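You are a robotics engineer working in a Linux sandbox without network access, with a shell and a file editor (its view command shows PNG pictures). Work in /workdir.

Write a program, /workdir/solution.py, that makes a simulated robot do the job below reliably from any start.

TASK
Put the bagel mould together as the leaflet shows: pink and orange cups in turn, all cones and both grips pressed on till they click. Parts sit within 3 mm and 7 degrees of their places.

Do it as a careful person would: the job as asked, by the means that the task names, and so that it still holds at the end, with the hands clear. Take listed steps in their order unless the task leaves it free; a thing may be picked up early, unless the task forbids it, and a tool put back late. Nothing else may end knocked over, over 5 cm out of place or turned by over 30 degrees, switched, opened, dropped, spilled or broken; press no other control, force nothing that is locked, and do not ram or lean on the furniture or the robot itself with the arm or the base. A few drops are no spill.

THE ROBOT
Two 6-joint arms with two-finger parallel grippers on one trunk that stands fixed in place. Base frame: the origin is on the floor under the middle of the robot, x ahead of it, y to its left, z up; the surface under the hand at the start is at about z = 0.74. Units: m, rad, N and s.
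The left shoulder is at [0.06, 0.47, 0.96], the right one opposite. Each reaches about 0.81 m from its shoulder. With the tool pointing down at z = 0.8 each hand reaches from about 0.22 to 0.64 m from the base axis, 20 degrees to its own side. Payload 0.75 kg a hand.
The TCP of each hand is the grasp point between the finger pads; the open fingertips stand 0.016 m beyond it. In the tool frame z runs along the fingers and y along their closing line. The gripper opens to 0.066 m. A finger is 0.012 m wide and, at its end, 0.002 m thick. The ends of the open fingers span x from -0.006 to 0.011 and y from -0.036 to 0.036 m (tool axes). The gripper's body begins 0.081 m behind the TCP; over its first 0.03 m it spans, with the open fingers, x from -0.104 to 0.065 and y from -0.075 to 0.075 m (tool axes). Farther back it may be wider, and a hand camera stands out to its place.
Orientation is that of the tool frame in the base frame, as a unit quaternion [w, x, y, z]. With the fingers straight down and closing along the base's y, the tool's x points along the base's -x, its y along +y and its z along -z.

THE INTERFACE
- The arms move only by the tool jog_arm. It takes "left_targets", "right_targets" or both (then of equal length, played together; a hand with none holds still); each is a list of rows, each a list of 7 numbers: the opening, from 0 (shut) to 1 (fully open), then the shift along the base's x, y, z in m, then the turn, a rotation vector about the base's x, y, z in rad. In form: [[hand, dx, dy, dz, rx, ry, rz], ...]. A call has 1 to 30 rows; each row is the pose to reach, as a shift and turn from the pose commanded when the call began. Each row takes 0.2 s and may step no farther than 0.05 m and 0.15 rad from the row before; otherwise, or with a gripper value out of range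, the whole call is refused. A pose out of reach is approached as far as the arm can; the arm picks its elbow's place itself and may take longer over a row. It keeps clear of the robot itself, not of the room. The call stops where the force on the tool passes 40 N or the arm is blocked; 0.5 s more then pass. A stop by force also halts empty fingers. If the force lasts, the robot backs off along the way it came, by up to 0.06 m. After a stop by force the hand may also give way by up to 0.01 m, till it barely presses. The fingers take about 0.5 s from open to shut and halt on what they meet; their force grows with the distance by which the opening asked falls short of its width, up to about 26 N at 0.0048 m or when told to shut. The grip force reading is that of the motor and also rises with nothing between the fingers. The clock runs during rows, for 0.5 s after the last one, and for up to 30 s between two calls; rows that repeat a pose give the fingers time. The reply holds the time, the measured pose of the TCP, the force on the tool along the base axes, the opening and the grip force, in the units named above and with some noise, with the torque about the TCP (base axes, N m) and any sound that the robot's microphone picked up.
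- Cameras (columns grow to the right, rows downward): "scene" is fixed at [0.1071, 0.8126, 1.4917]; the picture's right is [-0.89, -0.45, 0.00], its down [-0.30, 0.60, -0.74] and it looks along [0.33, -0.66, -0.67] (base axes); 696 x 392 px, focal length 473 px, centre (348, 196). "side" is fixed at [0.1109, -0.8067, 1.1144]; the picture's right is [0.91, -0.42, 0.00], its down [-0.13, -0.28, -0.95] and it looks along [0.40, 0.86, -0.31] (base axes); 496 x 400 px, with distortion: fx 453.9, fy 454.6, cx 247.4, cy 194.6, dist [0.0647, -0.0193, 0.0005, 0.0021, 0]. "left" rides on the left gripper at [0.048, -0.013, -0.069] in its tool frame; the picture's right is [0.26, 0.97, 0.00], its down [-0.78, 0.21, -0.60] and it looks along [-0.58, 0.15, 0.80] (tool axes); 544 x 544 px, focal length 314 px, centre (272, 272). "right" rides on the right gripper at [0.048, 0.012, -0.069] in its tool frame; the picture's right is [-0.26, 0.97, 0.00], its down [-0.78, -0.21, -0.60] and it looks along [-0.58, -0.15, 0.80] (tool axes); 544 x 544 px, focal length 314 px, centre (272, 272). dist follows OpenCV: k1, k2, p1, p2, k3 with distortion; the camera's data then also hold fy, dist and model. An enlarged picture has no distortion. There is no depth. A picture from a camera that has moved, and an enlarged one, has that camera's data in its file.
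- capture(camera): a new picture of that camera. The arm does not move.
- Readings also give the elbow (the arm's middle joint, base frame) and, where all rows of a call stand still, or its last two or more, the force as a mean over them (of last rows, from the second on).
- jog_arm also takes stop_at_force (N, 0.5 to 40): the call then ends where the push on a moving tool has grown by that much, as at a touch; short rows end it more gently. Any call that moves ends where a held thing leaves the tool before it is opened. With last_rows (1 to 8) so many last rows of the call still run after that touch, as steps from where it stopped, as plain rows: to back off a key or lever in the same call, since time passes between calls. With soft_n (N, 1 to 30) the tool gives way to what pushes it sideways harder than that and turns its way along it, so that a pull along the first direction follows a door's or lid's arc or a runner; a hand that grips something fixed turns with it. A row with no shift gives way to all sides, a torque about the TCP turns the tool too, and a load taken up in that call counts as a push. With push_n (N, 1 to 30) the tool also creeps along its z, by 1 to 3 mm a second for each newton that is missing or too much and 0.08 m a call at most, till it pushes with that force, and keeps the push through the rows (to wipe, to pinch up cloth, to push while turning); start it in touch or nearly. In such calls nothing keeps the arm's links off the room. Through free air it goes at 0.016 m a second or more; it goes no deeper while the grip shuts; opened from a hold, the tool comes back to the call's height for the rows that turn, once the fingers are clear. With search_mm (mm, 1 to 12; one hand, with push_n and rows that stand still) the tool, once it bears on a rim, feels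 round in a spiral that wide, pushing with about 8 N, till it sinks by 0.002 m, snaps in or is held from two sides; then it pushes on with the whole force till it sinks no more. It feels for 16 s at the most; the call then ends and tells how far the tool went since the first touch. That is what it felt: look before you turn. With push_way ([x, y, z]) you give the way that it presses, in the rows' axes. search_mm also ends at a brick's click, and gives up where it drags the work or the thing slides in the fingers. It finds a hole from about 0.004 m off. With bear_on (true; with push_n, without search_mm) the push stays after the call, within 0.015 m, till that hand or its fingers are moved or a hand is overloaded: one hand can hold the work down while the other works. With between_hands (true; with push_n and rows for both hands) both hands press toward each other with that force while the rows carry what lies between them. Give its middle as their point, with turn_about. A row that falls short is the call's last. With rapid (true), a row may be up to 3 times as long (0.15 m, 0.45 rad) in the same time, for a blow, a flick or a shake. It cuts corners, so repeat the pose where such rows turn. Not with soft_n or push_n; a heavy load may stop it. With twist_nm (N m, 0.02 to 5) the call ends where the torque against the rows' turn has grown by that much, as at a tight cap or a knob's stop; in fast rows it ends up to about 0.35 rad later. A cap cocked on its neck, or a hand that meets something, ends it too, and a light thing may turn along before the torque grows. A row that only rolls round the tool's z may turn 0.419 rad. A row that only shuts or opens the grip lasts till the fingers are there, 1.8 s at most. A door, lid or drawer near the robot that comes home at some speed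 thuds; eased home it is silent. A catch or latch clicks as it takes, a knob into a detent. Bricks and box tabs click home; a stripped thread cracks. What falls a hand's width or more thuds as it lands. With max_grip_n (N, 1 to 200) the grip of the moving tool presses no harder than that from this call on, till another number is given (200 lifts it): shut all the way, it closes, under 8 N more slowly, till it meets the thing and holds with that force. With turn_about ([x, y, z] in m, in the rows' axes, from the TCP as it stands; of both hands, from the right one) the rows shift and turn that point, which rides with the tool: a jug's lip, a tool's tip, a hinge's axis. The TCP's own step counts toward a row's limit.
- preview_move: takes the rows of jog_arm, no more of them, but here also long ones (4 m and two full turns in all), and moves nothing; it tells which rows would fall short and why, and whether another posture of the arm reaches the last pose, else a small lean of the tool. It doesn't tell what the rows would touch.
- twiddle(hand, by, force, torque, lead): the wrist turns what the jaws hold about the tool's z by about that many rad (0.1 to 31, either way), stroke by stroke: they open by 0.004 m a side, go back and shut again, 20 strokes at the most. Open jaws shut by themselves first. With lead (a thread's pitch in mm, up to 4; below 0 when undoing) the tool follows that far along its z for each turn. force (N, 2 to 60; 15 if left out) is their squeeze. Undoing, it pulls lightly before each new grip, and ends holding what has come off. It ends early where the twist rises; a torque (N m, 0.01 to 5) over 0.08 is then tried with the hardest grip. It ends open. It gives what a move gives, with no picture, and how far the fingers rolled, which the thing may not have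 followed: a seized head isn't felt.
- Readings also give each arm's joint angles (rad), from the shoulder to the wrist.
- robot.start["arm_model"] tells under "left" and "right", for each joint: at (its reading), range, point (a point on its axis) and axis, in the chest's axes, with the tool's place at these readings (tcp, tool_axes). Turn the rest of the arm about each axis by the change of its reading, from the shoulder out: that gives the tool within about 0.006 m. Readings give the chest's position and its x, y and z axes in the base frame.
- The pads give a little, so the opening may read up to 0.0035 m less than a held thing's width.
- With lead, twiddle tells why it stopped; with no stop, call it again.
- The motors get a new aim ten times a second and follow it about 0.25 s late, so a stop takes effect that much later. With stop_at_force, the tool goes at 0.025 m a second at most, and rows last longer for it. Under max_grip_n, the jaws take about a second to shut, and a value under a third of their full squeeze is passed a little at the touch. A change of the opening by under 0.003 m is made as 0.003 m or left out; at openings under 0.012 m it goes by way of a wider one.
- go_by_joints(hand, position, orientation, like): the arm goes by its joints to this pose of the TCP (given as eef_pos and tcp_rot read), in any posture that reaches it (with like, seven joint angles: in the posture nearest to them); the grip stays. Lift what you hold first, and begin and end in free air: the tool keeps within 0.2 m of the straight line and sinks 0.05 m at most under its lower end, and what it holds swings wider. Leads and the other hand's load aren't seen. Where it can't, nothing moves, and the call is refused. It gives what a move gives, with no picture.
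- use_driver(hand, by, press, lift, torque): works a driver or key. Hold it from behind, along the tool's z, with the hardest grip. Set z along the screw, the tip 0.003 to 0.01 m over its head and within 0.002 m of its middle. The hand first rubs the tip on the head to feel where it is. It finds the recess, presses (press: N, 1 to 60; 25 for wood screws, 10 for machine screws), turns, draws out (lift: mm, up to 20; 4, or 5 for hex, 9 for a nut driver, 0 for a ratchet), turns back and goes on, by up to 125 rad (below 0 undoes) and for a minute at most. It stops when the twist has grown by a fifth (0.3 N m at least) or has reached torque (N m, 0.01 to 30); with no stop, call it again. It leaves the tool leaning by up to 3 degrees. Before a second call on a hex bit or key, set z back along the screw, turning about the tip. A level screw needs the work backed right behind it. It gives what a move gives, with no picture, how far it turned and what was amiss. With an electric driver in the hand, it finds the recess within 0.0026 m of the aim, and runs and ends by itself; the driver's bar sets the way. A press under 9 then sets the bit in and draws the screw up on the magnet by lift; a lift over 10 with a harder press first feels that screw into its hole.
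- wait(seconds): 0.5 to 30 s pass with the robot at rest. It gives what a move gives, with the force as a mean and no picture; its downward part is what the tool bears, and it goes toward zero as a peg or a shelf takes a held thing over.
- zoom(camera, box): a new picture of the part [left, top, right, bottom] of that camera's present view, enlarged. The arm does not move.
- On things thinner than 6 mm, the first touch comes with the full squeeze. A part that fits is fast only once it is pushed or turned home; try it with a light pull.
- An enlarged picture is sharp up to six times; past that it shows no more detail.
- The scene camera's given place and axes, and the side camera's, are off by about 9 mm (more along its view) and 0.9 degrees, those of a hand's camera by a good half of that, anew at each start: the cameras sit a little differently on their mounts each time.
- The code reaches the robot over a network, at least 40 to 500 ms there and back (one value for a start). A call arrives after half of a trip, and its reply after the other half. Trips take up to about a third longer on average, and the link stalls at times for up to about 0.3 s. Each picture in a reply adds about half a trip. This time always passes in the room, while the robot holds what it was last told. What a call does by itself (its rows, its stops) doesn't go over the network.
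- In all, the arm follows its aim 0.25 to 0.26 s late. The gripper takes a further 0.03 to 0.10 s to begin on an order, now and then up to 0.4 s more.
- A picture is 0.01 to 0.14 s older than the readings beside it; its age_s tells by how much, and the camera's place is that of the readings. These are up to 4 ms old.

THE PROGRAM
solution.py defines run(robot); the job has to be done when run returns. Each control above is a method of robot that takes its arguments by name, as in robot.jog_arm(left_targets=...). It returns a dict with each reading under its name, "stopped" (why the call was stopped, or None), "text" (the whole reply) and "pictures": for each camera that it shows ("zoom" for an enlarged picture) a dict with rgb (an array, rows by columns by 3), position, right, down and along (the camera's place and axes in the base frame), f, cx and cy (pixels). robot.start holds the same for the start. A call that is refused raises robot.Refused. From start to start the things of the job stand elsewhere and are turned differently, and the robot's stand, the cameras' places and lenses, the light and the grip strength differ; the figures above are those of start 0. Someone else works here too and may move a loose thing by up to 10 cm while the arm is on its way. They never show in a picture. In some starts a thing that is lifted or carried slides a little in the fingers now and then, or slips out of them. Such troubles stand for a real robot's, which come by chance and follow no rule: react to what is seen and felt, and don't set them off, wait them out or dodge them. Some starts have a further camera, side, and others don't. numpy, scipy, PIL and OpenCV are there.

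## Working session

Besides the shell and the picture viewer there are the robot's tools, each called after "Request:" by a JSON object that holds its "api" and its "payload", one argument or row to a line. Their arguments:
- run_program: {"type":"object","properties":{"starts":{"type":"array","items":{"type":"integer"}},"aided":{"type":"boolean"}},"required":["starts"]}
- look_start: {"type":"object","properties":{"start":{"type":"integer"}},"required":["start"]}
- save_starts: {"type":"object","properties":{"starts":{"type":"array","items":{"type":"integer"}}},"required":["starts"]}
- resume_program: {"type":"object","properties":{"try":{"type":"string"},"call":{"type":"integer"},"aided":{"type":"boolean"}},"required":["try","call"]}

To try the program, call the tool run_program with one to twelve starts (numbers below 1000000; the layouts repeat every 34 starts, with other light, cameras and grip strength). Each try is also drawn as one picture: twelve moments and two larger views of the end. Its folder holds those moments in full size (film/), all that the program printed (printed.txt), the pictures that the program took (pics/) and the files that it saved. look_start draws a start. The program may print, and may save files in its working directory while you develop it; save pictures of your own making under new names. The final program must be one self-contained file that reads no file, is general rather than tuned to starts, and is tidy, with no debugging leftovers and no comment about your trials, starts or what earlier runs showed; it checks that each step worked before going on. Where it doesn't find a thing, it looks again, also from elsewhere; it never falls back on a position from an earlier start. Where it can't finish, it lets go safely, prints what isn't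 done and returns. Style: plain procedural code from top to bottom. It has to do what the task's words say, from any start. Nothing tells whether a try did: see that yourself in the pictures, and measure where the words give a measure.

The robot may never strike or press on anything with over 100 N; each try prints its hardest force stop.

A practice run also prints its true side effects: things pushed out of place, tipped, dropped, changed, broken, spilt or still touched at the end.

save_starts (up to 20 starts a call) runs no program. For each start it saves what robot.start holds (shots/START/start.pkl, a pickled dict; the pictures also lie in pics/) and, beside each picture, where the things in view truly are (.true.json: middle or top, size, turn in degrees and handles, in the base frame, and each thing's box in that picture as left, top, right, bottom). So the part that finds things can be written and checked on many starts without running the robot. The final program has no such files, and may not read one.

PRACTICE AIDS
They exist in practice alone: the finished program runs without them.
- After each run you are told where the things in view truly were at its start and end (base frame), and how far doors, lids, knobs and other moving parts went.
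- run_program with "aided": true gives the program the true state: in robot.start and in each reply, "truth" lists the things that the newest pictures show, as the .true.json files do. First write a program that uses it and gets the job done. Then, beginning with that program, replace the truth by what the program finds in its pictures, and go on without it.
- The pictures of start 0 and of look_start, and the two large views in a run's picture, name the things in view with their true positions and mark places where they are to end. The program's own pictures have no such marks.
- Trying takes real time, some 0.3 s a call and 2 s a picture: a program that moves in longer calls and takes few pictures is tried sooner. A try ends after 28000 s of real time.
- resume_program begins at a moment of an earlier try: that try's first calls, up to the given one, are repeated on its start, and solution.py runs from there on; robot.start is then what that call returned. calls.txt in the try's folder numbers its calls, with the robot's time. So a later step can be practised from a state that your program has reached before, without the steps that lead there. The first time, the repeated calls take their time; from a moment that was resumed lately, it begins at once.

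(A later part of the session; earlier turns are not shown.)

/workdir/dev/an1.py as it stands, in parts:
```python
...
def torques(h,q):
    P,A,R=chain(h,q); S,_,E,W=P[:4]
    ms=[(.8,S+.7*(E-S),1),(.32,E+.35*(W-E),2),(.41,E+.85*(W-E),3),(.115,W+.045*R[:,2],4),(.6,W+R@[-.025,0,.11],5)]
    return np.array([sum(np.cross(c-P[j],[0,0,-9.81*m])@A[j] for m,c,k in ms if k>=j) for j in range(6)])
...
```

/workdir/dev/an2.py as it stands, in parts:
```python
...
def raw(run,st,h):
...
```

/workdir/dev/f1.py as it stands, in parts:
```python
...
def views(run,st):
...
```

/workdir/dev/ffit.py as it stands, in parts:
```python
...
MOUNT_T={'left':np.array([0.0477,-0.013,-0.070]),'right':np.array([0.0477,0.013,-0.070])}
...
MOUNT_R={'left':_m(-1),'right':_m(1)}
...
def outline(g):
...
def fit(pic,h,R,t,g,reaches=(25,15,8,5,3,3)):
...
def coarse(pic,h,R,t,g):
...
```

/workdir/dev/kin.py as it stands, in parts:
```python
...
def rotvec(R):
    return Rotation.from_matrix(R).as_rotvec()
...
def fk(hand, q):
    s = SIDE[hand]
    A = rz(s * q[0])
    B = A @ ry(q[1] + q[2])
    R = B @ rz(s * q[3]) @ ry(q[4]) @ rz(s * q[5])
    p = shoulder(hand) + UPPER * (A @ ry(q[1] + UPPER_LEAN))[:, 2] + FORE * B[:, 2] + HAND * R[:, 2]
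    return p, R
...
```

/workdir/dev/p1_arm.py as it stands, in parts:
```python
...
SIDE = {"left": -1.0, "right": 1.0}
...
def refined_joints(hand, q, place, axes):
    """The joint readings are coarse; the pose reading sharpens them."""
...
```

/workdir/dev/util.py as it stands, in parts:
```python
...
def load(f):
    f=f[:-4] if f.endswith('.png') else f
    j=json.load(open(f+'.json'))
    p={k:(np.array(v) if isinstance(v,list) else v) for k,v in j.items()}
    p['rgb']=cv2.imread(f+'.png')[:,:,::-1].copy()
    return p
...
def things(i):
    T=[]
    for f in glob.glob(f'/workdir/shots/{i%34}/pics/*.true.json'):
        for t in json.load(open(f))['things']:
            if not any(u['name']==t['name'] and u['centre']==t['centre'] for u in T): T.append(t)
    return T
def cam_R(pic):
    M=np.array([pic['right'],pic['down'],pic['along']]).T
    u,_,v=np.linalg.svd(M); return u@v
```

View /workdir/v/a.jpg

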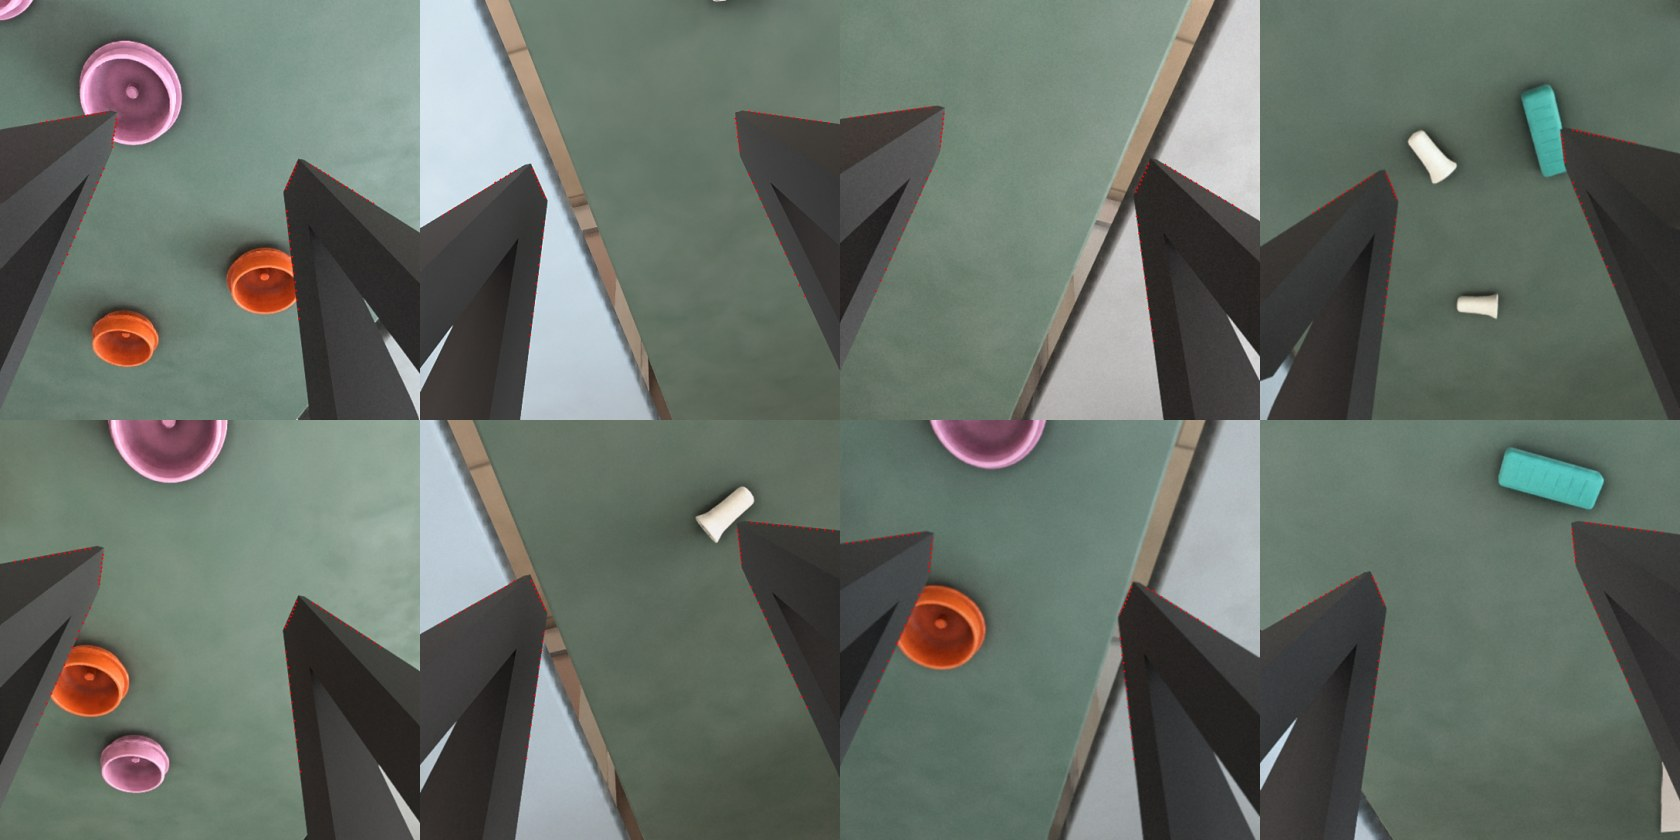

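```bash
cd /workdir/dev && cat > f2.py <<'E'
from f1 import *
g=dict(px=.0836,py=.0836,r=.0292,L=.134,W=.092,T=.16)
FX=pickle.load(open('fing.pkl','rb'))
if not os.path.exists('cal2.pkl'):
  D=[]
  for st in (0,6,12,27):
    tr=things(st)[0]; Rw=rz(np.radians(tr['yaw'])); tw=np.array([*tr['centre'][:2],.758])
    for v in views('006',st):
        if v['kind']!='capture': continue
        Rc=cam_R(v); R,t=coarse(v,v['hand'],Rc.T@Rw,Rc.T@(tw-v['position']),g)
        R,t,idx,e,n,res,nok=fit(v,v['hand'],R,t,g); del v['rgb']
        v.update(st=st,pose=(R,t),idx=idx,e=e,n=n,good=(abs(res)<1).sum()/nok,nok=nok,res=res); D.append(v)
  pickle.dump(D,open('cal2.pkl','wb'))
D=pickle.load(open('cal2.pkl','rb')); P0=outline(g)[0]
for st in (0,6,12,27):
    tr=things(st)[0]; U=[d for d in D if d['st']==st and d['good']>.6 and d['nok']>100]
    print('start',st,len(U),tr['centre'],tr['yaw'])
    for mode in ('free','fingers','fingers+rot'):
        def cams(x,d):
            h=d['hand']; y=x[5:23] if h=='left' else x[23:]
            p,R=fk(h,d['q']+y[:6]+y[12:18]*an1.torques(h,d['q']))
            return p+R@(MOUNT_T[h]+y[6:9]),R@rot(y[9:12])@MOUNT_R[h]
        def res(x,raw=False):
            out=[]; Rw=rz(x[3]); tw=x[:3]
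            for d in U:
                pc,Rc=cams(x,d); R,t=d['pose']; Rt=Rw@R.T; pt=tw-Rt@(t*(1+x[4]))
                out.append(np.r_[(pc-pt+(Rc-Rt)@[0,0,.15])*1000,np.degrees(rotvec(Rc@Rt.T))])
            out=np.array(out)
            if raw: return out
            pr=[x[4]/.01]
            for h,y in (('left',x[5:23]),('right',x[23:])):
                f=FX[st,h]
                pr+=list(y[:6]/.07)+list((y[6:9]-f[:3]*(mode!='free'))/(.008 if mode=='free' else .0003))+list((y[9:12]-f[3:]*(mode=='fingers+rot'))/(.002 if mode=='fingers+rot' else .01))+list(y[12:18]/SAG)
            return np.r_[(out*[1,1,1,3,3,3]).ravel()*2,pr]
        for SAG in (1e-6,.02):
            s=least_squares(res,np.r_[tr['centre'][:2],.758,np.radians(tr['yaw']),0,np.zeros(36)],x_scale='jac'); x=s.x
            print(' ',mode,SAG,'rms',res(x,True).std(0).round(2),'frame',((x[:3]-[*tr['centre'][:2],.758])*1000).round(1),round(np.degrees(x[3])-tr['yaw'],1),'scale',round(x[4],4))
            if mode!='fingers+rot':
              for h,y in (('left',x[5:23]),('right',x[23:])): print('       off',np.degrees(y[:6]).round(1),'t',(y[6:9]*1000).round(1),'vs',(FX[st,h][:3]*1000).round(1),'r',np.degrees(y[9:12]).round(1),np.degrees(FX[st,h][3:]).round(1),'sag',(y[13:17]*1000).round(1))
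E
timeout 550 python3 f2.py
```

```text
start 0 20 [0.58, 0.071, 0.753] -98.0
  free 1e-06 rms [0.68 0.51 1.09 0.16 0.31 0.18] frame [ 1.6 -2.2 -6.8] -0.1 scale -0.0032
       off [ 0.1 -0.   0.6  0.6 -1.9  0.9] t [ 2.9  0.9 -4.4] vs [-0.2  0.5 -6.9] r [-0.3 -0.4 -0. ] [-0.2 -0.1 -0.7] sag [-0. -0.  0.  0.]
       off [ 0.4  0.7 -0.2 -1.7 -0.1  1.5] t [-1.9 -3.   4.2] vs [-4.6 -2.5  3.7] r [-0.5  0.3  0. ] [-0.2 -0.1  0.4] sag [-0. -0.  0. -0.]
  free 0.02 rms [0.67 0.45 1.02 0.16 0.28 0.21] frame [  3.5  -2.5 -12.1] -0.0 scale -0.0024
       off [ 0.   1.4 -0.1  0.6 -2.2  0.9] t [ 2.8  1.  -2.6] vs [-0.2  0.5 -6.9] r [-0.2 -0.5 -0. ] [-0.2 -0.1 -0.7] sag [-1.9  2.5  5.9  9.6]
       off [ 0.2  1.5 -0.8 -1.7 -0.4  1.4] t [-1.9 -3.2  6.3] vs [-4.6 -2.5  3.7] r [-0.5  0.2  0. ] [-0.2 -0.1  0.4] sag [-1.   2.6  7.3  2.7]
  fingers 1e-06 rms [0.88 0.6  1.15 0.17 0.34 0.16] frame [ 0.6 -2.  -3. ] -0.0 scale -0.0096
       off [ 0.2 -0.1  0.5  0.6 -1.7  0.2] t [ 1.5  0.3 -6.2] vs [-0.2  0.5 -6.9] r [-0.2 -0.3 -0.9] [-0.2 -0.1 -0.7] sag [-0. -0. -0.  0.]
       off [ 0.4  0.5 -0.2 -1.7  0.   0.9] t [-3.6 -2.5  3.7] vs [-4.6 -2.5  3.7] r [-0.5  0.5  0.8] [-0.2 -0.1  0.4] sag [-0.  0.  0.  0.]
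  fingers 0.02 rms [0.91 0.54 1.05 0.16 0.35 0.19] frame [ 1.4 -2.5 -5.1] -0.0 scale -0.0105
       off [ 0.2  1.  -0.4  0.6 -1.9  0.1] t [ 1.4  0.3 -6.3] vs [-0.2  0.5 -6.9] r [-0.2 -0.3 -0.9] [-0.2 -0.1 -0.7] sag [-1.6  3.4 -7.3 -3.9]
       off [ 0.4  1.3 -1.7 -1.7 -0.2  0.8] t [-3.7 -2.6  3.8] vs [-4.6 -2.5  3.7] r [-0.5  0.4  0.8] [-0.2 -0.1  0.4] sag [-1.3  7.1  0.4  1.4]
  fingers+rot 1e-06 rms [0.9  0.62 1.15 0.17 0.34 0.16] frame [ 0.2 -2.4 -3.1] -0.1 scale -0.0101
  fingers+rot 0.02 rms [0.94 0.54 1.05 0.16 0.35 0.18] frame [ 1.  -3.  -5.1] -0.1 scale -0.0108
start 6 20 [0.495, -0.069, 0.753] -90.0
  free 1e-06 rms [0.74 0.44 0.49 0.22 0.36 0.1 ] frame [-7.1 -2.7 -5.1] -0.4 scale -0.0016
       off [ 0.5  0.2  0.4 -0.2  0.2  1.7] t [-2.6  3.   3.4] vs [-5.2  2.8  3.3] r [ 0.2 -0.  -0. ] [ 0.1 -0.3 -0. ] sag [ 0. -0.  0. -0.]
       off [-0.6  0.6 -0.   0.5  2.7 -5.9] t [ 6.8 -0.7 -8.4] vs [ 4.2 -1.  -8.9] r [-0.1  0.3 -0.1] [ 0.1 -0.1 -0.7] sag [-0.  0.  0.  0.]
  free 0.02 rms [0.71 0.45 0.5  0.21 0.35 0.1 ] frame [-6.8 -2.7 -6.9] -0.4 scale -0.0025
       off [ 0.5  0.2  0.5 -0.2  0.1  1.7] t [-2.7  3.1  4.7] vs [-5.2  2.8  3.3] r [ 0.2 -0.1 -0. ] [ 0.1 -0.3 -0. ] sag [ 0.  -0.5  5.8  2.9]
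       off [-0.7  1.  -1.   0.5  2.6 -5.9] t [ 6.6 -0.8 -6.9] vs [ 4.2 -1.  -8.9] r [-0.1  0.2 -0.1] [ 0.1 -0.1 -0.7] sag [-1.1  5.1  8.4  7.7]
  fingers 1e-06 rms [0.86 0.55 0.55 0.2  0.39 0.1 ] frame [-8.4 -2.3 -2.9] -0.4 scale -0.0079
       off [ 0.6 -0.   0.5 -0.2  0.2  1.3] t [-3.8  2.7  3.4] vs [-5.2  2.8  3.3] r [ 0.3  0.  -0.6] [ 0.1 -0.3 -0. ] sag [ 0.  0.  0. -0.]
       off [-0.5  0.4 -0.   0.5  2.8 -6.1] t [ 5.6 -0.8 -8.7] vs [ 4.2 -1.  -8.9] r [-0.1  0.3  0.1] [ 0.1 -0.1 -0.7] sag [-0.  0. -0.  0.]
  fingers 0.02 rms [0.82 0.58 0.55 0.18 0.39 0.09] frame [-9.  -1.8 -2.5] -0.4 scale -0.0094
       off [ 0.6 -0.2  0.1 -0.3  0.2  1.4] t [-3.9  2.7  3.5] vs [-5.2  2.8  3.3] r [ 0.2  0.  -0.5] [ 0.1 -0.3 -0. ] sag [ 0.2  2.8  2.3 -2.9]
       off [-0.4  0.7 -1.3  0.5  2.8 -6. ] t [ 5.4 -0.8 -8.5] vs [ 4.2 -1.  -8.9] r [-0.1  0.3  0.1] [ 0.1 -0.1 -0.7] sag [-0.7  6.6  1.5  4.7]
  fingers+rot 1e-06 rms [0.88 0.57 0.56 0.21 0.38 0.1 ] frame [-8.8 -2.1 -2.8] -0.4 scale -0.0084
  fingers+rot 0.02 rms [0.85 0.59 0.55 0.19 0.37 0.09] frame [-9.4 -1.5 -2.4] -0.4 scale -0.0097
start 12 20 [0.476, 0.068, 0.753] 93.0
  free 1e-06 rms [0.52 0.44 0.63 0.15 0.29 0.12] frame [ 3.8 -0.7 -3.2] -0.5 scale -0.0006
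       off [ 0.4  0.1  0.  -1.  -1.4 -0.7] t [1.4 3.7 1.6] vs [-0.8  2.6  1. ] r [ 0.3  0.8 -0. ] [ 0.1  0.5 -0.4] sag [ 0. -0.  0. -0.]
       off [-1.6  0.1 -0.4  3.5  1.2 -2.8] t [-4.6 -4.1  3.6] vs [-7.  -3.1  3.2] r [-0.3  0.8 -0. ] [0.  0.3 0.2] sag [ 0.  0. -0.  0.]
  free 0.02 rms [0.52 0.37 0.52 0.15 0.29 0.13] frame [ 3.4 -0.5 -1.4] -0.5 scale 0.0009
       off [ 0.5 -0.7  2.4 -1.1 -1.2 -0.6] t [1.6 3.5 1.5] vs [-0.8  2.6  1. ] r [ 0.3  0.8 -0. ] [ 0.1  0.5 -0.4] sag [  1.3 -12.6   3.1   7.2]
       off [-1.5 -0.3 -0.3  3.5  1.2 -2.9] t [-4.5 -4.1  3. ] vs [-7.  -3.1  3.2] r [-0.3  0.9 -0. ] [0.  0.3 0.2] sag [ 0.4  0.2 -2.4  3.3]
  fingers 1e-06 rms [0.5  0.59 0.74 0.14 0.29 0.12] frame [ 4.   0.3 -0.8] -0.5 scale -0.005
       off [ 0.3 -0.  -0.  -1.  -1.3 -1.9] t [0.3 2.8 1.1] vs [-0.8  2.6  1. ] r [ 0.3  0.9 -1.1] [ 0.1  0.5 -0.4] sag [ 0. -0.  0.  0.]
       off [-1.6  0.1 -0.5  3.5  1.2 -3.8] t [-6.3 -3.3  3. ] vs [-7.  -3.1  3.2] r [-0.3  0.9  0.8] [0.  0.3 0.2] sag [0. 0. 0. 0.]
  fingers 0.02 rms [0.5  0.56 0.67 0.15 0.29 0.13] frame [3.4 0.1 0.1] -0.5 scale -0.0047
       off [ 0.4 -0.6  1.4 -1.  -1.1 -1.8] t [0.3 2.7 1.2] vs [-0.8  2.6  1. ] r [ 0.3  0.9 -1.1] [ 0.1  0.5 -0.4] sag [ 1.  -7.5  2.2  6.4]
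       off [-1.5 -0.1 -1.4  3.5  1.3 -3.7] t [-6.4 -3.2  3. ] vs [-7.  -3.1  3.2] r [-0.2  0.9  0.8] [0.  0.3 0.2] sag [-0.1  5.6  4.4 -2.8]
  fingers+rot 1e-06 rms [0.51 0.64 0.76 0.16 0.29 0.12] frame [ 3.6 -0.  -0.9] -0.5 scale -0.0059
  fingers+rot 0.02 rms [0.49 0.64 0.68 0.16 0.29 0.15] frame [ 3.  -0.4 -0.4] -0.5 scale -0.005
start 27 20 [0.521, -0.057, 0.753] -92.0
  free 1e-06 rms [0.58 0.35 0.59 0.28 0.32 0.19] frame [-3.   1.7 -5.6] 0.6 scale 0.0016
       off [ 0.1  0.6 -0.2 -1.   1.2 -3.6] t [0.2 4.6 1.7] vs [-3.1  5.3  1.2] r [-0.2  0.3  0.1] [-0.   0.1  0.1] sag [-0. -0. -0.  0.]
       off [ 1.5  0.9 -0.7 -3.6  0.7  1. ] t [-2.1 -2.7  1.3] vs [-5.1 -3.2  0.5] r [-0.1 -0.1  0. ] [-0.1 -0.4 -0.7] sag [-0.  0. -0.  0.]
  free 0.02 rms [0.58 0.35 0.53 0.26 0.31 0.18] frame [-1.1  1.5 -8.7] 0.6 scale 0.0012
       off [-0.   1.2  0.1 -1.   1.1 -3.7] t [0.2 4.7 2.8] vs [-3.1  5.3  1.2] r [-0.2  0.2  0.1] [-0.   0.1  0.1] sag [-0.4 -3.6 -0.7 13.6]
       off [ 1.4  1.6 -1.3 -3.5  0.5  0.9] t [-2.3 -2.8  2.8] vs [-5.1 -3.2  0.5] r [-0.  -0.2  0. ] [-0.1 -0.4 -0.7] sag [-1.   2.1  1.1 14.2]
  fingers 1e-06 rms [0.69 0.56 0.67 0.28 0.36 0.2 ] frame [-3.7  1.1 -2.6] 0.5 scale -0.0036
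       off [ 0.2  0.4 -0.2 -1.   1.3 -3.4] t [-1.5  5.   1.3] vs [-3.1  5.3  1.2] r [-0.2  0.4  0.2] [-0.   0.1  0.1] sag [-0.  0. -0.  0.]
       off [ 1.5  0.6 -0.5 -3.6  0.8  0.9] t [-3.4 -2.9  0.8] vs [-5.1 -3.2  0.5] r [-0.1  0.   0.1] [-0.1 -0.4 -0.7] sag [ 0.  0. -0.  0.]
  fingers 0.02 rms [0.74 0.58 0.64 0.25 0.35 0.18] frame [-2.8  1.3 -3.5] 0.6 scale -0.0048
       off [ 0.1  0.8 -0.5 -1.1  1.1 -3.4] t [-1.6  5.   1.3] vs [-3.1  5.3  1.2] r [-0.1  0.4  0.2] [-0.   0.1  0.1] sag [-0.5  0.9 -4.7 13.7]
       off [ 1.4  1.1 -1.4 -3.5  0.7  0.8] t [-3.5 -2.9  1. ] vs [-5.1 -3.2  0.5] r [-0.1 -0.   0.2] [-0.1 -0.4 -0.7] sag [-0.7  3.6 -6.2  9.2]
  fingers+rot 1e-06 rms [0.71 0.57 0.67 0.29 0.35 0.19] frame [-3.9  1.2 -2.5] 0.5 scale -0.004
  fingers+rot 0.02 rms [0.79 0.57 0.64 0.26 0.34 0.18] frame [-3.   1.3 -3.6] 0.6 scale -0.005
```

```bash
cd /workdir/dev && cat > f3.py <<'E'
from f1 import *
import an2
for i in range(0,34,3):
    s=pickle.load(open(f'/workdir/shots/{i}/start.pkl','rb')); o=[]
    for h in ('left','right'):
        p=s['pictures'][h]; w,x,y,z=s[h+'_tcp_rot']; R=Rotation.from_quat([x,y,z,w]).as_matrix()
        o+=[round(p['f'],1),p['cx'],'dist' in p,((R.T@(np.array(p['position'])-s[h+'_eef_pos'])-MOUNT_T[h])*1000).round(1),np.degrees(rotvec(R.T@cam_R(p)@MOUNT_R[h].T)).round(2),np.round(s[h+'_eef_pos'],2)]
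    print(i,*o)
print([i for i in range(34) for h in ('left','right') if 'dist' in pickle.load(open(f'/workdir/shots/{i}/start.pkl','rb'))['pictures'][h]])
D=pickle.load(open('cal2.pkl','rb')); o=[]
for d in D:
    h=d['hand']; p,R=fk(h,d['q']); o.append(np.r_[(d['position']-p-R@MOUNT_T[h])*1000,np.degrees(rotvec(cam_R(d)@MOUNT_R[h].T@R.T))])
print('creep',np.mean(o,0).round(2),np.std(o,0).round(2))
for st in (6,12,0,27):
  for h in SIDE:
    o=an2.raw('006',st,h)[6:]
    T=np.array([d['J'].T@d['F'] for d in o]); S=np.array([np.sign(d['dq'])*(abs(d['dq'])>.004) for d in o]); G=np.array([d['g'] for d in o])
    out=[]
    for j in range(6):
        m=S[:,j]!=0; A=np.c_[S[m,j],G[m,j],np.ones(m.sum())]; c=np.linalg.lstsq(A,T[m,j],rcond=None)[0]; out.append((c[0],(T[m,j]-A@c).std()))
    print(st,h,'friction',np.array(out)[:,0].round(2),'rms',np.array(out)[:,1].round(2))
E
timeout 300 python3 f3.py
```

```text
0 313.9 272.0 False [-0.1  0.2 -0.3] [-0.03 -0.03  0.07] [0.26 0.13 1.09] 313.9 272.0 False [-0.1  0.3  0. ] [-0.09 -0.11  0.04] [ 0.34 -0.09  1.02]
3 313.9 272.0 False [ 0.1  0.3 -0.3] [ 0.01  0.08 -0.02] [0.43 0.36 1.07] 313.9 272.0 False [-0.5 -0.   0.2] [-0.01  0.01  0.07] [ 0.35 -0.03  0.96]
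6 313.9 272.0 False [ 0.1  0.  -0.2] [-0.07 -0.02  0.02] [0.27 0.1  1.07] 313.9 272.0 False [-0.4  0.9  0.6] [-0.06  0.04  0.01] [ 0.31 -0.16  1.06]
9 313.9 272.0 False [-0.4  0.2  1. ] [ 0.01 -0.05 -0.03] [0.26 0.13 1.08] 313.9 272.0 False [-0.1  1.1  0. ] [0.04 0.05 0.08] [ 0.34 -0.1   1.03]
12 313.9 272.0 False [ 0.1  0.3 -0.1] [ 0.12 -0.02 -0.1 ] [0.36 0.21 1.04] 313.9 272.0 False [0.3 0.6 0.3] [ 0.21 -0.09 -0.07] [ 0.28 -0.07  1.04]
15 313.9 272.0 False [ 0.6  0.3 -0.2] [-0.12 -0.03 -0.03] [0.37 0.25 1.08] 313.9 272.0 False [-1.1 -0.   0.4] [-0.11  0.05 -0.1 ] [ 0.35 -0.06  0.99]
18 313.9 272.0 False [-0.5  0.6 -0.1] [0.12 0.1  0.12] [0.38 0.18 1.02] 313.9 272.0 False [ 1.4 -0.3  0.3] [ 0.08 -0.03  0.04] [ 0.33 -0.13  1.03]
21 313.9 272.0 False [ 0.8  0.1 -0.2] [-0.02 -0.03 -0.05] [0.35 0.23 1.04] 313.9 272.0 False [-1.3  0.   0.2] [ 0.14 -0.01 -0.07] [ 0.27 -0.1   1.06]
24 313.9 272.0 False [-0.4  0.1 -0.1] [-0.15  0.05  0.  ] [0.28 0.09 1.08] 313.9 272.0 False [ 0.9 -1.   0.3] [-0.09  0.06  0.01] [ 0.32 -0.14  1.06]
27 313.9 272.0 False [-0.1  0.1 -0. ] [0.02 0.01 0.02] [0.34 0.09 1.  ] 313.9 272.0 False [0.  0.5 0.4] [ 0.07 -0.09  0.01] [ 0.26 -0.13  1.08]
30 313.9 272.0 False [-0.2 -0.1 -0.1] [-0.05  0.01 -0.1 ] [0.26 0.12 1.09] 313.9 272.0 False [-0.9  0.4  1.8] [ 0.    0.07 -0.11] [ 0.34 -0.09  1.02]
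33 313.9 272.0 False [-0.2  0.4  0.1] [-0.06 -0.04  0.01] [0.33 0.12 1.01] 313.9 272.0 False [1.1 0.3 0.1] [-0.07  0.1   0.02] [ 0.33 -0.13  1.03]
[]
creep [ 0.24  0.38  0.01 -0.04 -0.02  0.  ] [0.39 0.67 0.43 0.11 0.08 0.08]
6 left friction [-0.08  0.25 -1.3  -0.06  0.79 -0.01] rms [0.41 0.59 0.84 0.07 0.88 0.01]
6 right friction [-0.05 -0.02 -1.18 -0.01  0.55 -0.  ] rms [0.38 0.52 0.59 0.14 0.65 0.03]
12 left friction [ 0.03  0.29 -1.14 -0.01  0.78 -0.01] rms [0.31 0.42 0.89 0.1  0.79 0.02]
12 right friction [-0.11  0.39 -1.62  0.02  0.94 -0.  ] rms [0.26 0.69 0.55 0.1  1.   0.03]
0 left friction [-0.    0.25 -1.43 -0.02  0.96 -0.01] rms [0.34 0.55 0.79 0.13 0.69 0.02]
0 right friction [-0.18  0.07 -1.32 -0.03  0.61 -0.01] rms [0.4  0.5  0.65 0.1  0.89 0.02]
27 left friction [-0.09  0.01 -1.56  0.02  0.97 -0.01] rms [0.45 0.84 0.51 0.11 0.8  0.02]
27 right friction [-0.08  0.16 -1.45 -0.04  0.66 -0.02] rms [0.43 0.59 0.6  0.14 0.92 0.02]
```

```bash
cd /workdir/dev && cat > f4.py <<'E'
from f1 import *
D=pickle.load(open('cal2.pkl','rb'))
for st in (0,6,12,27):
  for h in SIDE:
    o=[]
    for d in D:
        if d['st']==st and d['hand']==h:
            p,R=fk(h,d['q']); o.append(np.r_[(R.T@(d['position']-p)-MOUNT_T[h])*1000,np.degrees(rotvec(R.T@cam_R(d)@MOUNT_R[h].T))])
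    print(st,h,np.mean(o,0).round(2),np.std(o,0).round(2))
    if st==6: print(np.round(o,2))
E
timeout 300 python3 f4.py; python3 an1.py | head -24
```

```text
0 left [ 0.   -0.01 -0.35  0.01 -0.02  0.  ] [0.44 0.29 0.6  0.09 0.14 0.08]
0 right [-0.65 -0.07  0.46 -0.01 -0.01  0.08] [0.71 0.61 0.18 0.06 0.09 0.05]
6 left [ 0.    0.29 -0.1   0.04  0.01  0.04] [0.34 0.25 0.31 0.06 0.04 0.05]
[[-0.49  0.05 -0.04  0.11  0.05 -0.01]
 [ 0.41  0.5  -0.15  0.04 -0.04  0.05]
 [ 0.13  0.46  0.34  0.12  0.06  0.  ]
 [-0.38  0.28 -0.81  0.04 -0.07  0.09]
 [-0.15  0.02  0.19  0.05 -0.03  0.04]
 [ 0.05 -0.03  0.19 -0.03 -0.01  0.03]
 [ 0.31  0.17 -0.08 -0.04 -0.02  0.01]
 [-0.5   0.16 -0.03  0.01  0.02  0.  ]
 [ 0.4   0.48 -0.22 -0.03  0.05  0.11]
 [ 0.22  0.8  -0.36  0.11  0.06  0.13]]
6 right [-0.31  0.    0.7  -0.03  0.05  0.03] [0.74 0.87 0.36 0.06 0.06 0.06]
[[-0.72 -1.04  0.28 -0.13  0.07  0.02]
 [ 0.12 -1.3   0.76  0.05  0.01  0.11]
 [-1.61 -0.03  1.2   0.04  0.21 -0.  ]
 [-0.65  0.39  0.75 -0.02 -0.01  0.04]
 [ 0.06  0.51  0.29  0.01  0.08  0.01]
 [-0.8   0.35  1.19  0.04  0.07 -0.07]
 [ 0.59  0.7   1.01 -0.11 -0.01 -0.05]
 [ 0.64 -1.44  0.47  0.01 -0.    0.04]
 [-1.13  1.    0.82 -0.05  0.08  0.08]
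 [ 0.39  0.86  0.19 -0.1   0.02  0.09]]
12 left [ 0.22  0.33 -0.23 -0.04 -0.01 -0.09] [0.41 0.11 0.31 0.11 0.14 0.08]
12 right [-0.69  0.22  0.43  0.07  0.1  -0.05] [0.22 0.41 0.24 0.08 0.07 0.04]
27 left [-0.19  0.29  0.03  0.01 -0.07 -0.02] [0.22 0.24 0.36 0.07 0.1  0.05]
27 right [ 0.15 -0.03  0.26 -0.02 -0.01 -0.06] [0.69 0.75 0.4  0.1  0.1  0.12]
 1 dcmd [0 0 0 0 0 0] dq [ 0 -1  1  0 -2  0] lag [ 15 -14   8 -19 -21  18] tau [ 0.31 -0.03 -1.67  0.18 -0.99  0.02] g [ 4.93  3.38 -0.01  0.14  0.  ]
15 dcmd [ 904  668 -837   59   56 -526] dq [ 911  643 -813   61   45 -517] lag [  8  11 -17 -21  -9   9] tau [-0.07  1.06  1.96 -0.11  1.22 -0.01] g [ 8.34  3.61 -0.12  0.21  0.  ]
 2 dcmd [  2 -40  -7 -39   7  18] dq [  2   2 -12 -35  11  13] lag [  8 -31 -12 -26 -14  13] tau [ 0.4   1.53  0.79  0.15 -0.05  0.02] g [ 8.35  3.61 -0.09  0.21 -0.  ]
 1 dcmd [  0 -12  22  36 -15 -10] dq [ 2 -7  8 26 -9  0] lag [  7 -36   2 -16 -19   3] tau [-0.38 -0.73 -2.15 -0.1  -1.54 -0.03] g [ 8.33  3.62 -0.11  0.21  0.  ]
16 dcmd [ -133   332  -553  -237   190 -1868] dq [ -126   373  -703  -251   283 -1877] lag [  -1  -77  152   -2 -113   12] tau [-0.22  0.48  1.09  0.03  1.38 -0.01] g [9.19 3.43 0.02 0.01 0.  ]
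 2 dcmd [  32 -115  205  -49 -149   66] dq [  30 -106  269  -47 -177   61] lag [  1 -86  89  -4 -84  18] tau [ 0.68 -0.98 -2.35  0.06 -2.28  0.  ] g [9.02 3.49 0.05 0.03 0.  ]
 1 dcmd [-14 -18   2  22  -1   4] dq [-10 -24  13  18 -10  11] lag [ -3 -80  78  -1 -75  11] tau [ 0.29 -1.1  -2.29 -0.06 -2.09  0.02] g [ 8.98  3.51  0.03  0.04 -0.  ]
11 dcmd [-179 -208  521  429  -87  646] dq [-184 -241  573  432 -115  651] lag [  2 -46  25  -3 -47   6] tau [-0.31 -0.22 -1.81  0.05 -1.39 -0.01] g [ 7.99  3.27 -0.28 -0.02  0.  ]
 2 dcmd [-13  43  15  42 -30 -55] dq [-11   2   9  35 -23 -39] lag [  0  -5  31   4 -54 -10] tau [-0.06 -0.4  -0.19  0.02  0.11  0.02] g [ 7.99  3.26 -0.29 -0.02 -0.  ]
 1 dcmd [-2 11  2  5 -5 -7] dq [ -4  10  12  11 -14 -15] lag [  3  -4  21  -2 -44  -3] tau [ 0.19  0.21  0.73 -0.08  0.49  0.  ] g [ 7.99  3.23 -0.3  -0.03 -0.  ]
12 dcmd [ 498   86 -344 -332  208 1806] dq [ 491   63 -290 -310  157 1786] lag [ 10  19 -33 -24   7  17] tau [0.09 0.81 2.1  0.08 1.58 0.02] g [ 8.6   3.61  0.04  0.19 -0.  ]
 2 dcmd [-12 -69  86  47 -84  10] dq [ -5 -24  73  38 -82  13] lag [  4 -25 -20 -15   5  13] tau [ 0.09  0.46 -0.77  0.01 -0.94 -0.01] g [8.51 3.61 0.02 0.21 0.  ]
 2 dcmd [  9 -11 -22 -29  19 -17] dq [  5  -7 -21 -25  24 -10] lag [  7 -29 -21 -19   0   7] tau [-0.13  0.29 -0.64 -0.02 -0.76  0.03] g [ 8.5   3.63  0.03  0.21 -0.  ]
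 9 dcmd [-133 -363  888 -390 -670  870] dq [-130 -378  879 -391 -681  854] lag [  4 -14 -12 -17  10  23] tau [ 0.3  -0.12 -1.58 -0.06 -0.82  0.02] g [ 6.28  3.05  0.2   0.23 -0.  ]
 2 dcmd [ -4  49 -24  51  11 -31] dq [ -1   9  -4  33   7 -15] lag [  1  26 -32   1  14   7] tau [-0.66  0.14  1.38 -0.02  0.81  0.01] g [6.31 3.03 0.19 0.23 0.  ]
 1 dcmd [ -3   9  -5 -21 -16  -9] dq [ -5  10  -8  -9  -5 -13] lag [  3  25 -29 -12   3  10] tau [-0.43 -0.14  0.9   0.03  0.66  0.02] g [ 6.36  3.03  0.19  0.23 -0.  ]
 5 dcmd [-181  268 -719  344  530 -593] dq [-181  278 -723  343  522 -593] lag [  3  15 -25 -11  11  10] tau [-0.08  0.43  1.87 -0.01  1.36 -0.  ] g [8.22 3.64 0.08 0.27 0.  ]
 2 dcmd [  0 -46  29 -41 -14  -1] dq [ -3   2   8 -27  -2  -7] lag [  7 -33  -4 -25  -1  16] tau [ 0.43  0.31 -1.2   0.14 -1.17  0.02] g [ 8.21  3.63  0.09  0.26 -0.  ]
 1 dcmd [ 12 -15   3  25  -1  15] dq [ 11 -13   0  12   2  17] lag [  8 -35  -1 -12  -4  14] tau [-0.06 -0.69 -1.91 -0.12 -1.26 -0.01] g [8.18 3.65 0.09 0.27 0.  ]
 5 dcmd [ 170  188 -120  -98   92  682] dq [ 175  130  -84 -107   70  694] lag [  2  23 -38  -2  18   2] tau [-0.23  0.74  1.81  0.12  1.21  0.03] g [ 8.48  3.47  0.23  0.12 -0.  ]
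 2 dcmd [-17  19  -8  61 -22 -21] dq [-12  21 -10  58 -21 -16] lag [ -3  21 -35   1  17  -3] tau [-0.32 -0.17  0.28 -0.13  0.4  -0.01] g [8.54 3.47 0.19 0.13 0.  ]
 2 dcmd [ 11 -33  18 -37  18   9] dq [  3   0   9 -29  12   0] lag [  5 -12 -26  -7  24   5] tau [-0.   -0.68 -1.29 -0.06 -0.94 -0.  ] g [ 8.52  3.45  0.21  0.12 -0.  ]
12 dcmd [ -332  -201   353   415  -396 -1690] dq [ -333  -177   322   428  -347 -1697] lag [  5 -36   4 -20 -25  13] tau [-0.42  0.35 -1.43 -0.04 -1.09 -0.02] g [ 7.89  3.46 -0.2   0.28  0.01]
 2 dcmd [ 17 -25  33 -60 -54  19] dq [ 10 -26  36 -47 -57   3] lag [ 12 -35   2 -32 -22  29] tau [-0.16 -0.13 -1.98  0.11 -1.25 -0.01] g [ 7.79  3.47 -0.17  0.31 -0.  ]
```

```bash
cd /workdir/dev && cat > f5.py <<'E'
from f1 import *
FX=pickle.load(open('fing.pkl','rb'))
D=pickle.load(open('cal2.pkl','rb'))
for d in D:
    h=d['hand']; R=cam_R(d)@MOUNT_R[h].T; d['qc']=refined_joints(h,d['q'],d['position']-R@MOUNT_T[h],R)
for st in (0,6,12,27):
    tr=things(st)[0]; U=[d for d in D if d['st']==st and d['good']>.6 and d['nok']>100]
    for key,B,Z in (('q',1e-6,1e-6),('qc',1e-6,1e-6),('qc',.003,1e-6),('qc',1e-6,.005)):
        def cams(x,d):
            h=d['hand']; y=x[5:23] if h=='left' else x[23:]
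            p,R=fk(h,d[key]+y[:6])
            return p+R@(MOUNT_T[h]+y[6:9])+y[12:15],R@rot(y[9:12])@MOUNT_R[h]
        def res(x,raw=False):
            out=[]; Rw=rz(x[3]); tw=x[:3]
            for d in U:
                pc,Rc=cams(x,d); R,t=d['pose']
                out.append(np.r_[(Rc.T@(tw-pc)-t*(1+x[4]))*1000,np.degrees(rotvec(Rc.T@Rw@R.T))])
            out=np.array(out)
            if raw: return out
            pr=[x[4]/.01,(x[2]-.756)/Z]
            for h,y in (('left',x[5:23]),('right',x[23:])):
                f=FX[st,h]
                pr+=list(y[:6]/.07)+list((y[6:9]-f[:3]-[.0027,0,.0008])/.0004)+list((y[9:12]-f[3:])/.006)+list(y[12:15]/B)+list(y[15:]/1e-6)
            return np.r_[(out*[1,1,1,3,3,3]).ravel()*1.5,pr]
        s=least_squares(res,np.r_[tr['centre'][:2],.756,np.radians(tr['yaw']),0,np.zeros(36)],x_scale='jac'); x=s.x
        print(st,key,B,Z,'rms',res(x,True).std(0).round(2),'frame',((x[:3]-[*tr['centre'][:2],.756])*1000).round(1),round(np.degrees(x[3])-tr['yaw'],1),'scale',round(x[4],4),(x[17:20]*1000).round(1),(x[35:38]*1000).round(1))
E
timeout 500 python3 f5.py
```

```text
0 q 1e-06 1e-06 rms [0.42 0.6  0.89 0.24 0.29 0.17] frame [ 0.5 -1.7 -0. ] 0.0 scale -0.0034 [ 0. -0.  0.] [-0.  0.  0.]
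0 qc 1e-06 1e-06 rms [0.44 0.38 0.81 0.26 0.27 0.14] frame [ 1.6 -2.2 -0. ] -0.0 scale -0.0027 [ 0. -0.  0.] [-0.  0.  0.]
0 qc 0.003 1e-06 rms [0.33 0.28 0.63 0.25 0.24 0.14] frame [ 3.8 -1.9 -0. ] 0.0 scale -0.0007 [ 0.  -2.3  3. ] [-0.   2.3  5.5]
0 qc 1e-06 0.005 rms [0.34 0.32 0.67 0.24 0.25 0.17] frame [ 2.9 -2.2 -5.8] -0.0 scale 0.0008 [ 0. -0. -0.] [-0.  0.  0.]
6 q 1e-06 1e-06 rms [0.48 0.47 0.52 0.33 0.26 0.17] frame [-8.3 -2.9 -0. ] -0.4 scale -0.0015 [-0. -0.  0.] [0. 0. 0.]
6 qc 1e-06 1e-06 rms [0.4  0.4  0.61 0.33 0.27 0.17] frame [-7.5 -2.3 -0. ] -0.4 scale -0.0017 [-0. -0.  0.] [0. 0. 0.]
6 qc 0.003 1e-06 rms [0.34 0.39 0.53 0.31 0.25 0.19] frame [-6.8 -2.6 -0. ] -0.4 scale 0.001 [-0.   0.2  4.3] [ 0.  -0.2  2.9]
6 qc 1e-06 0.005 rms [0.33 0.4  0.54 0.31 0.24 0.2 ] frame [-6.5 -2.6 -4.3] -0.4 scale 0.0015 [-0.  0.  0.] [ 0. -0. -0.]
12 q 1e-06 1e-06 rms [0.38 0.49 0.56 0.22 0.25 0.13] frame [ 3.4 -0.5 -0. ] -0.5 scale 0.0005 [-0.  0.  0.] [ 0. -0.  0.]
12 qc 1e-06 1e-06 rms [0.33 0.5  0.48 0.23 0.26 0.14] frame [ 4.1  0.2 -0. ] -0.5 scale 0.0006 [-0.  0.  0.] [ 0. -0.  0.]
12 qc 0.003 1e-06 rms [0.27 0.42 0.39 0.22 0.25 0.15] frame [ 3.3 -0.  -0. ] -0.5 scale 0.0024 [-0.1  1.3  3.7] [ 0.1 -1.3  2.3]
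12 qc 1e-06 0.005 rms [0.3  0.43 0.43 0.22 0.25 0.15] frame [ 4.4  0.  -3.6] -0.5 scale 0.0026 [-0.  0.  0.] [ 0. -0. -0.]
27 q 1e-06 1e-06 rms [0.5  0.45 0.52 0.27 0.36 0.2 ] frame [-3.2  2.4 -0. ] 0.6 scale -0.0004 [ 0. -0.  0.] [-0.  0.  0.]
27 qc 1e-06 1e-06 rms [0.49 0.3  0.49 0.27 0.36 0.13] frame [-3.1  1.4 -0. ] 0.5 scale -0.0002 [ 0. -0.  0.] [-0.  0.  0.]
27 qc 0.003 1e-06 rms [0.5  0.35 0.38 0.25 0.31 0.13] frame [-1.   0.5 -0. ] 0.5 scale 0.0009 [ 0.  -2.2  4. ] [-0.   2.2  1.7]
27 qc 1e-06 0.005 rms [0.51 0.34 0.42 0.26 0.33 0.13] frame [-2.1  1.1 -4.1] 0.6 scale 0.0025 [ 0. -0.  0.] [-0.  0. -0.]
```

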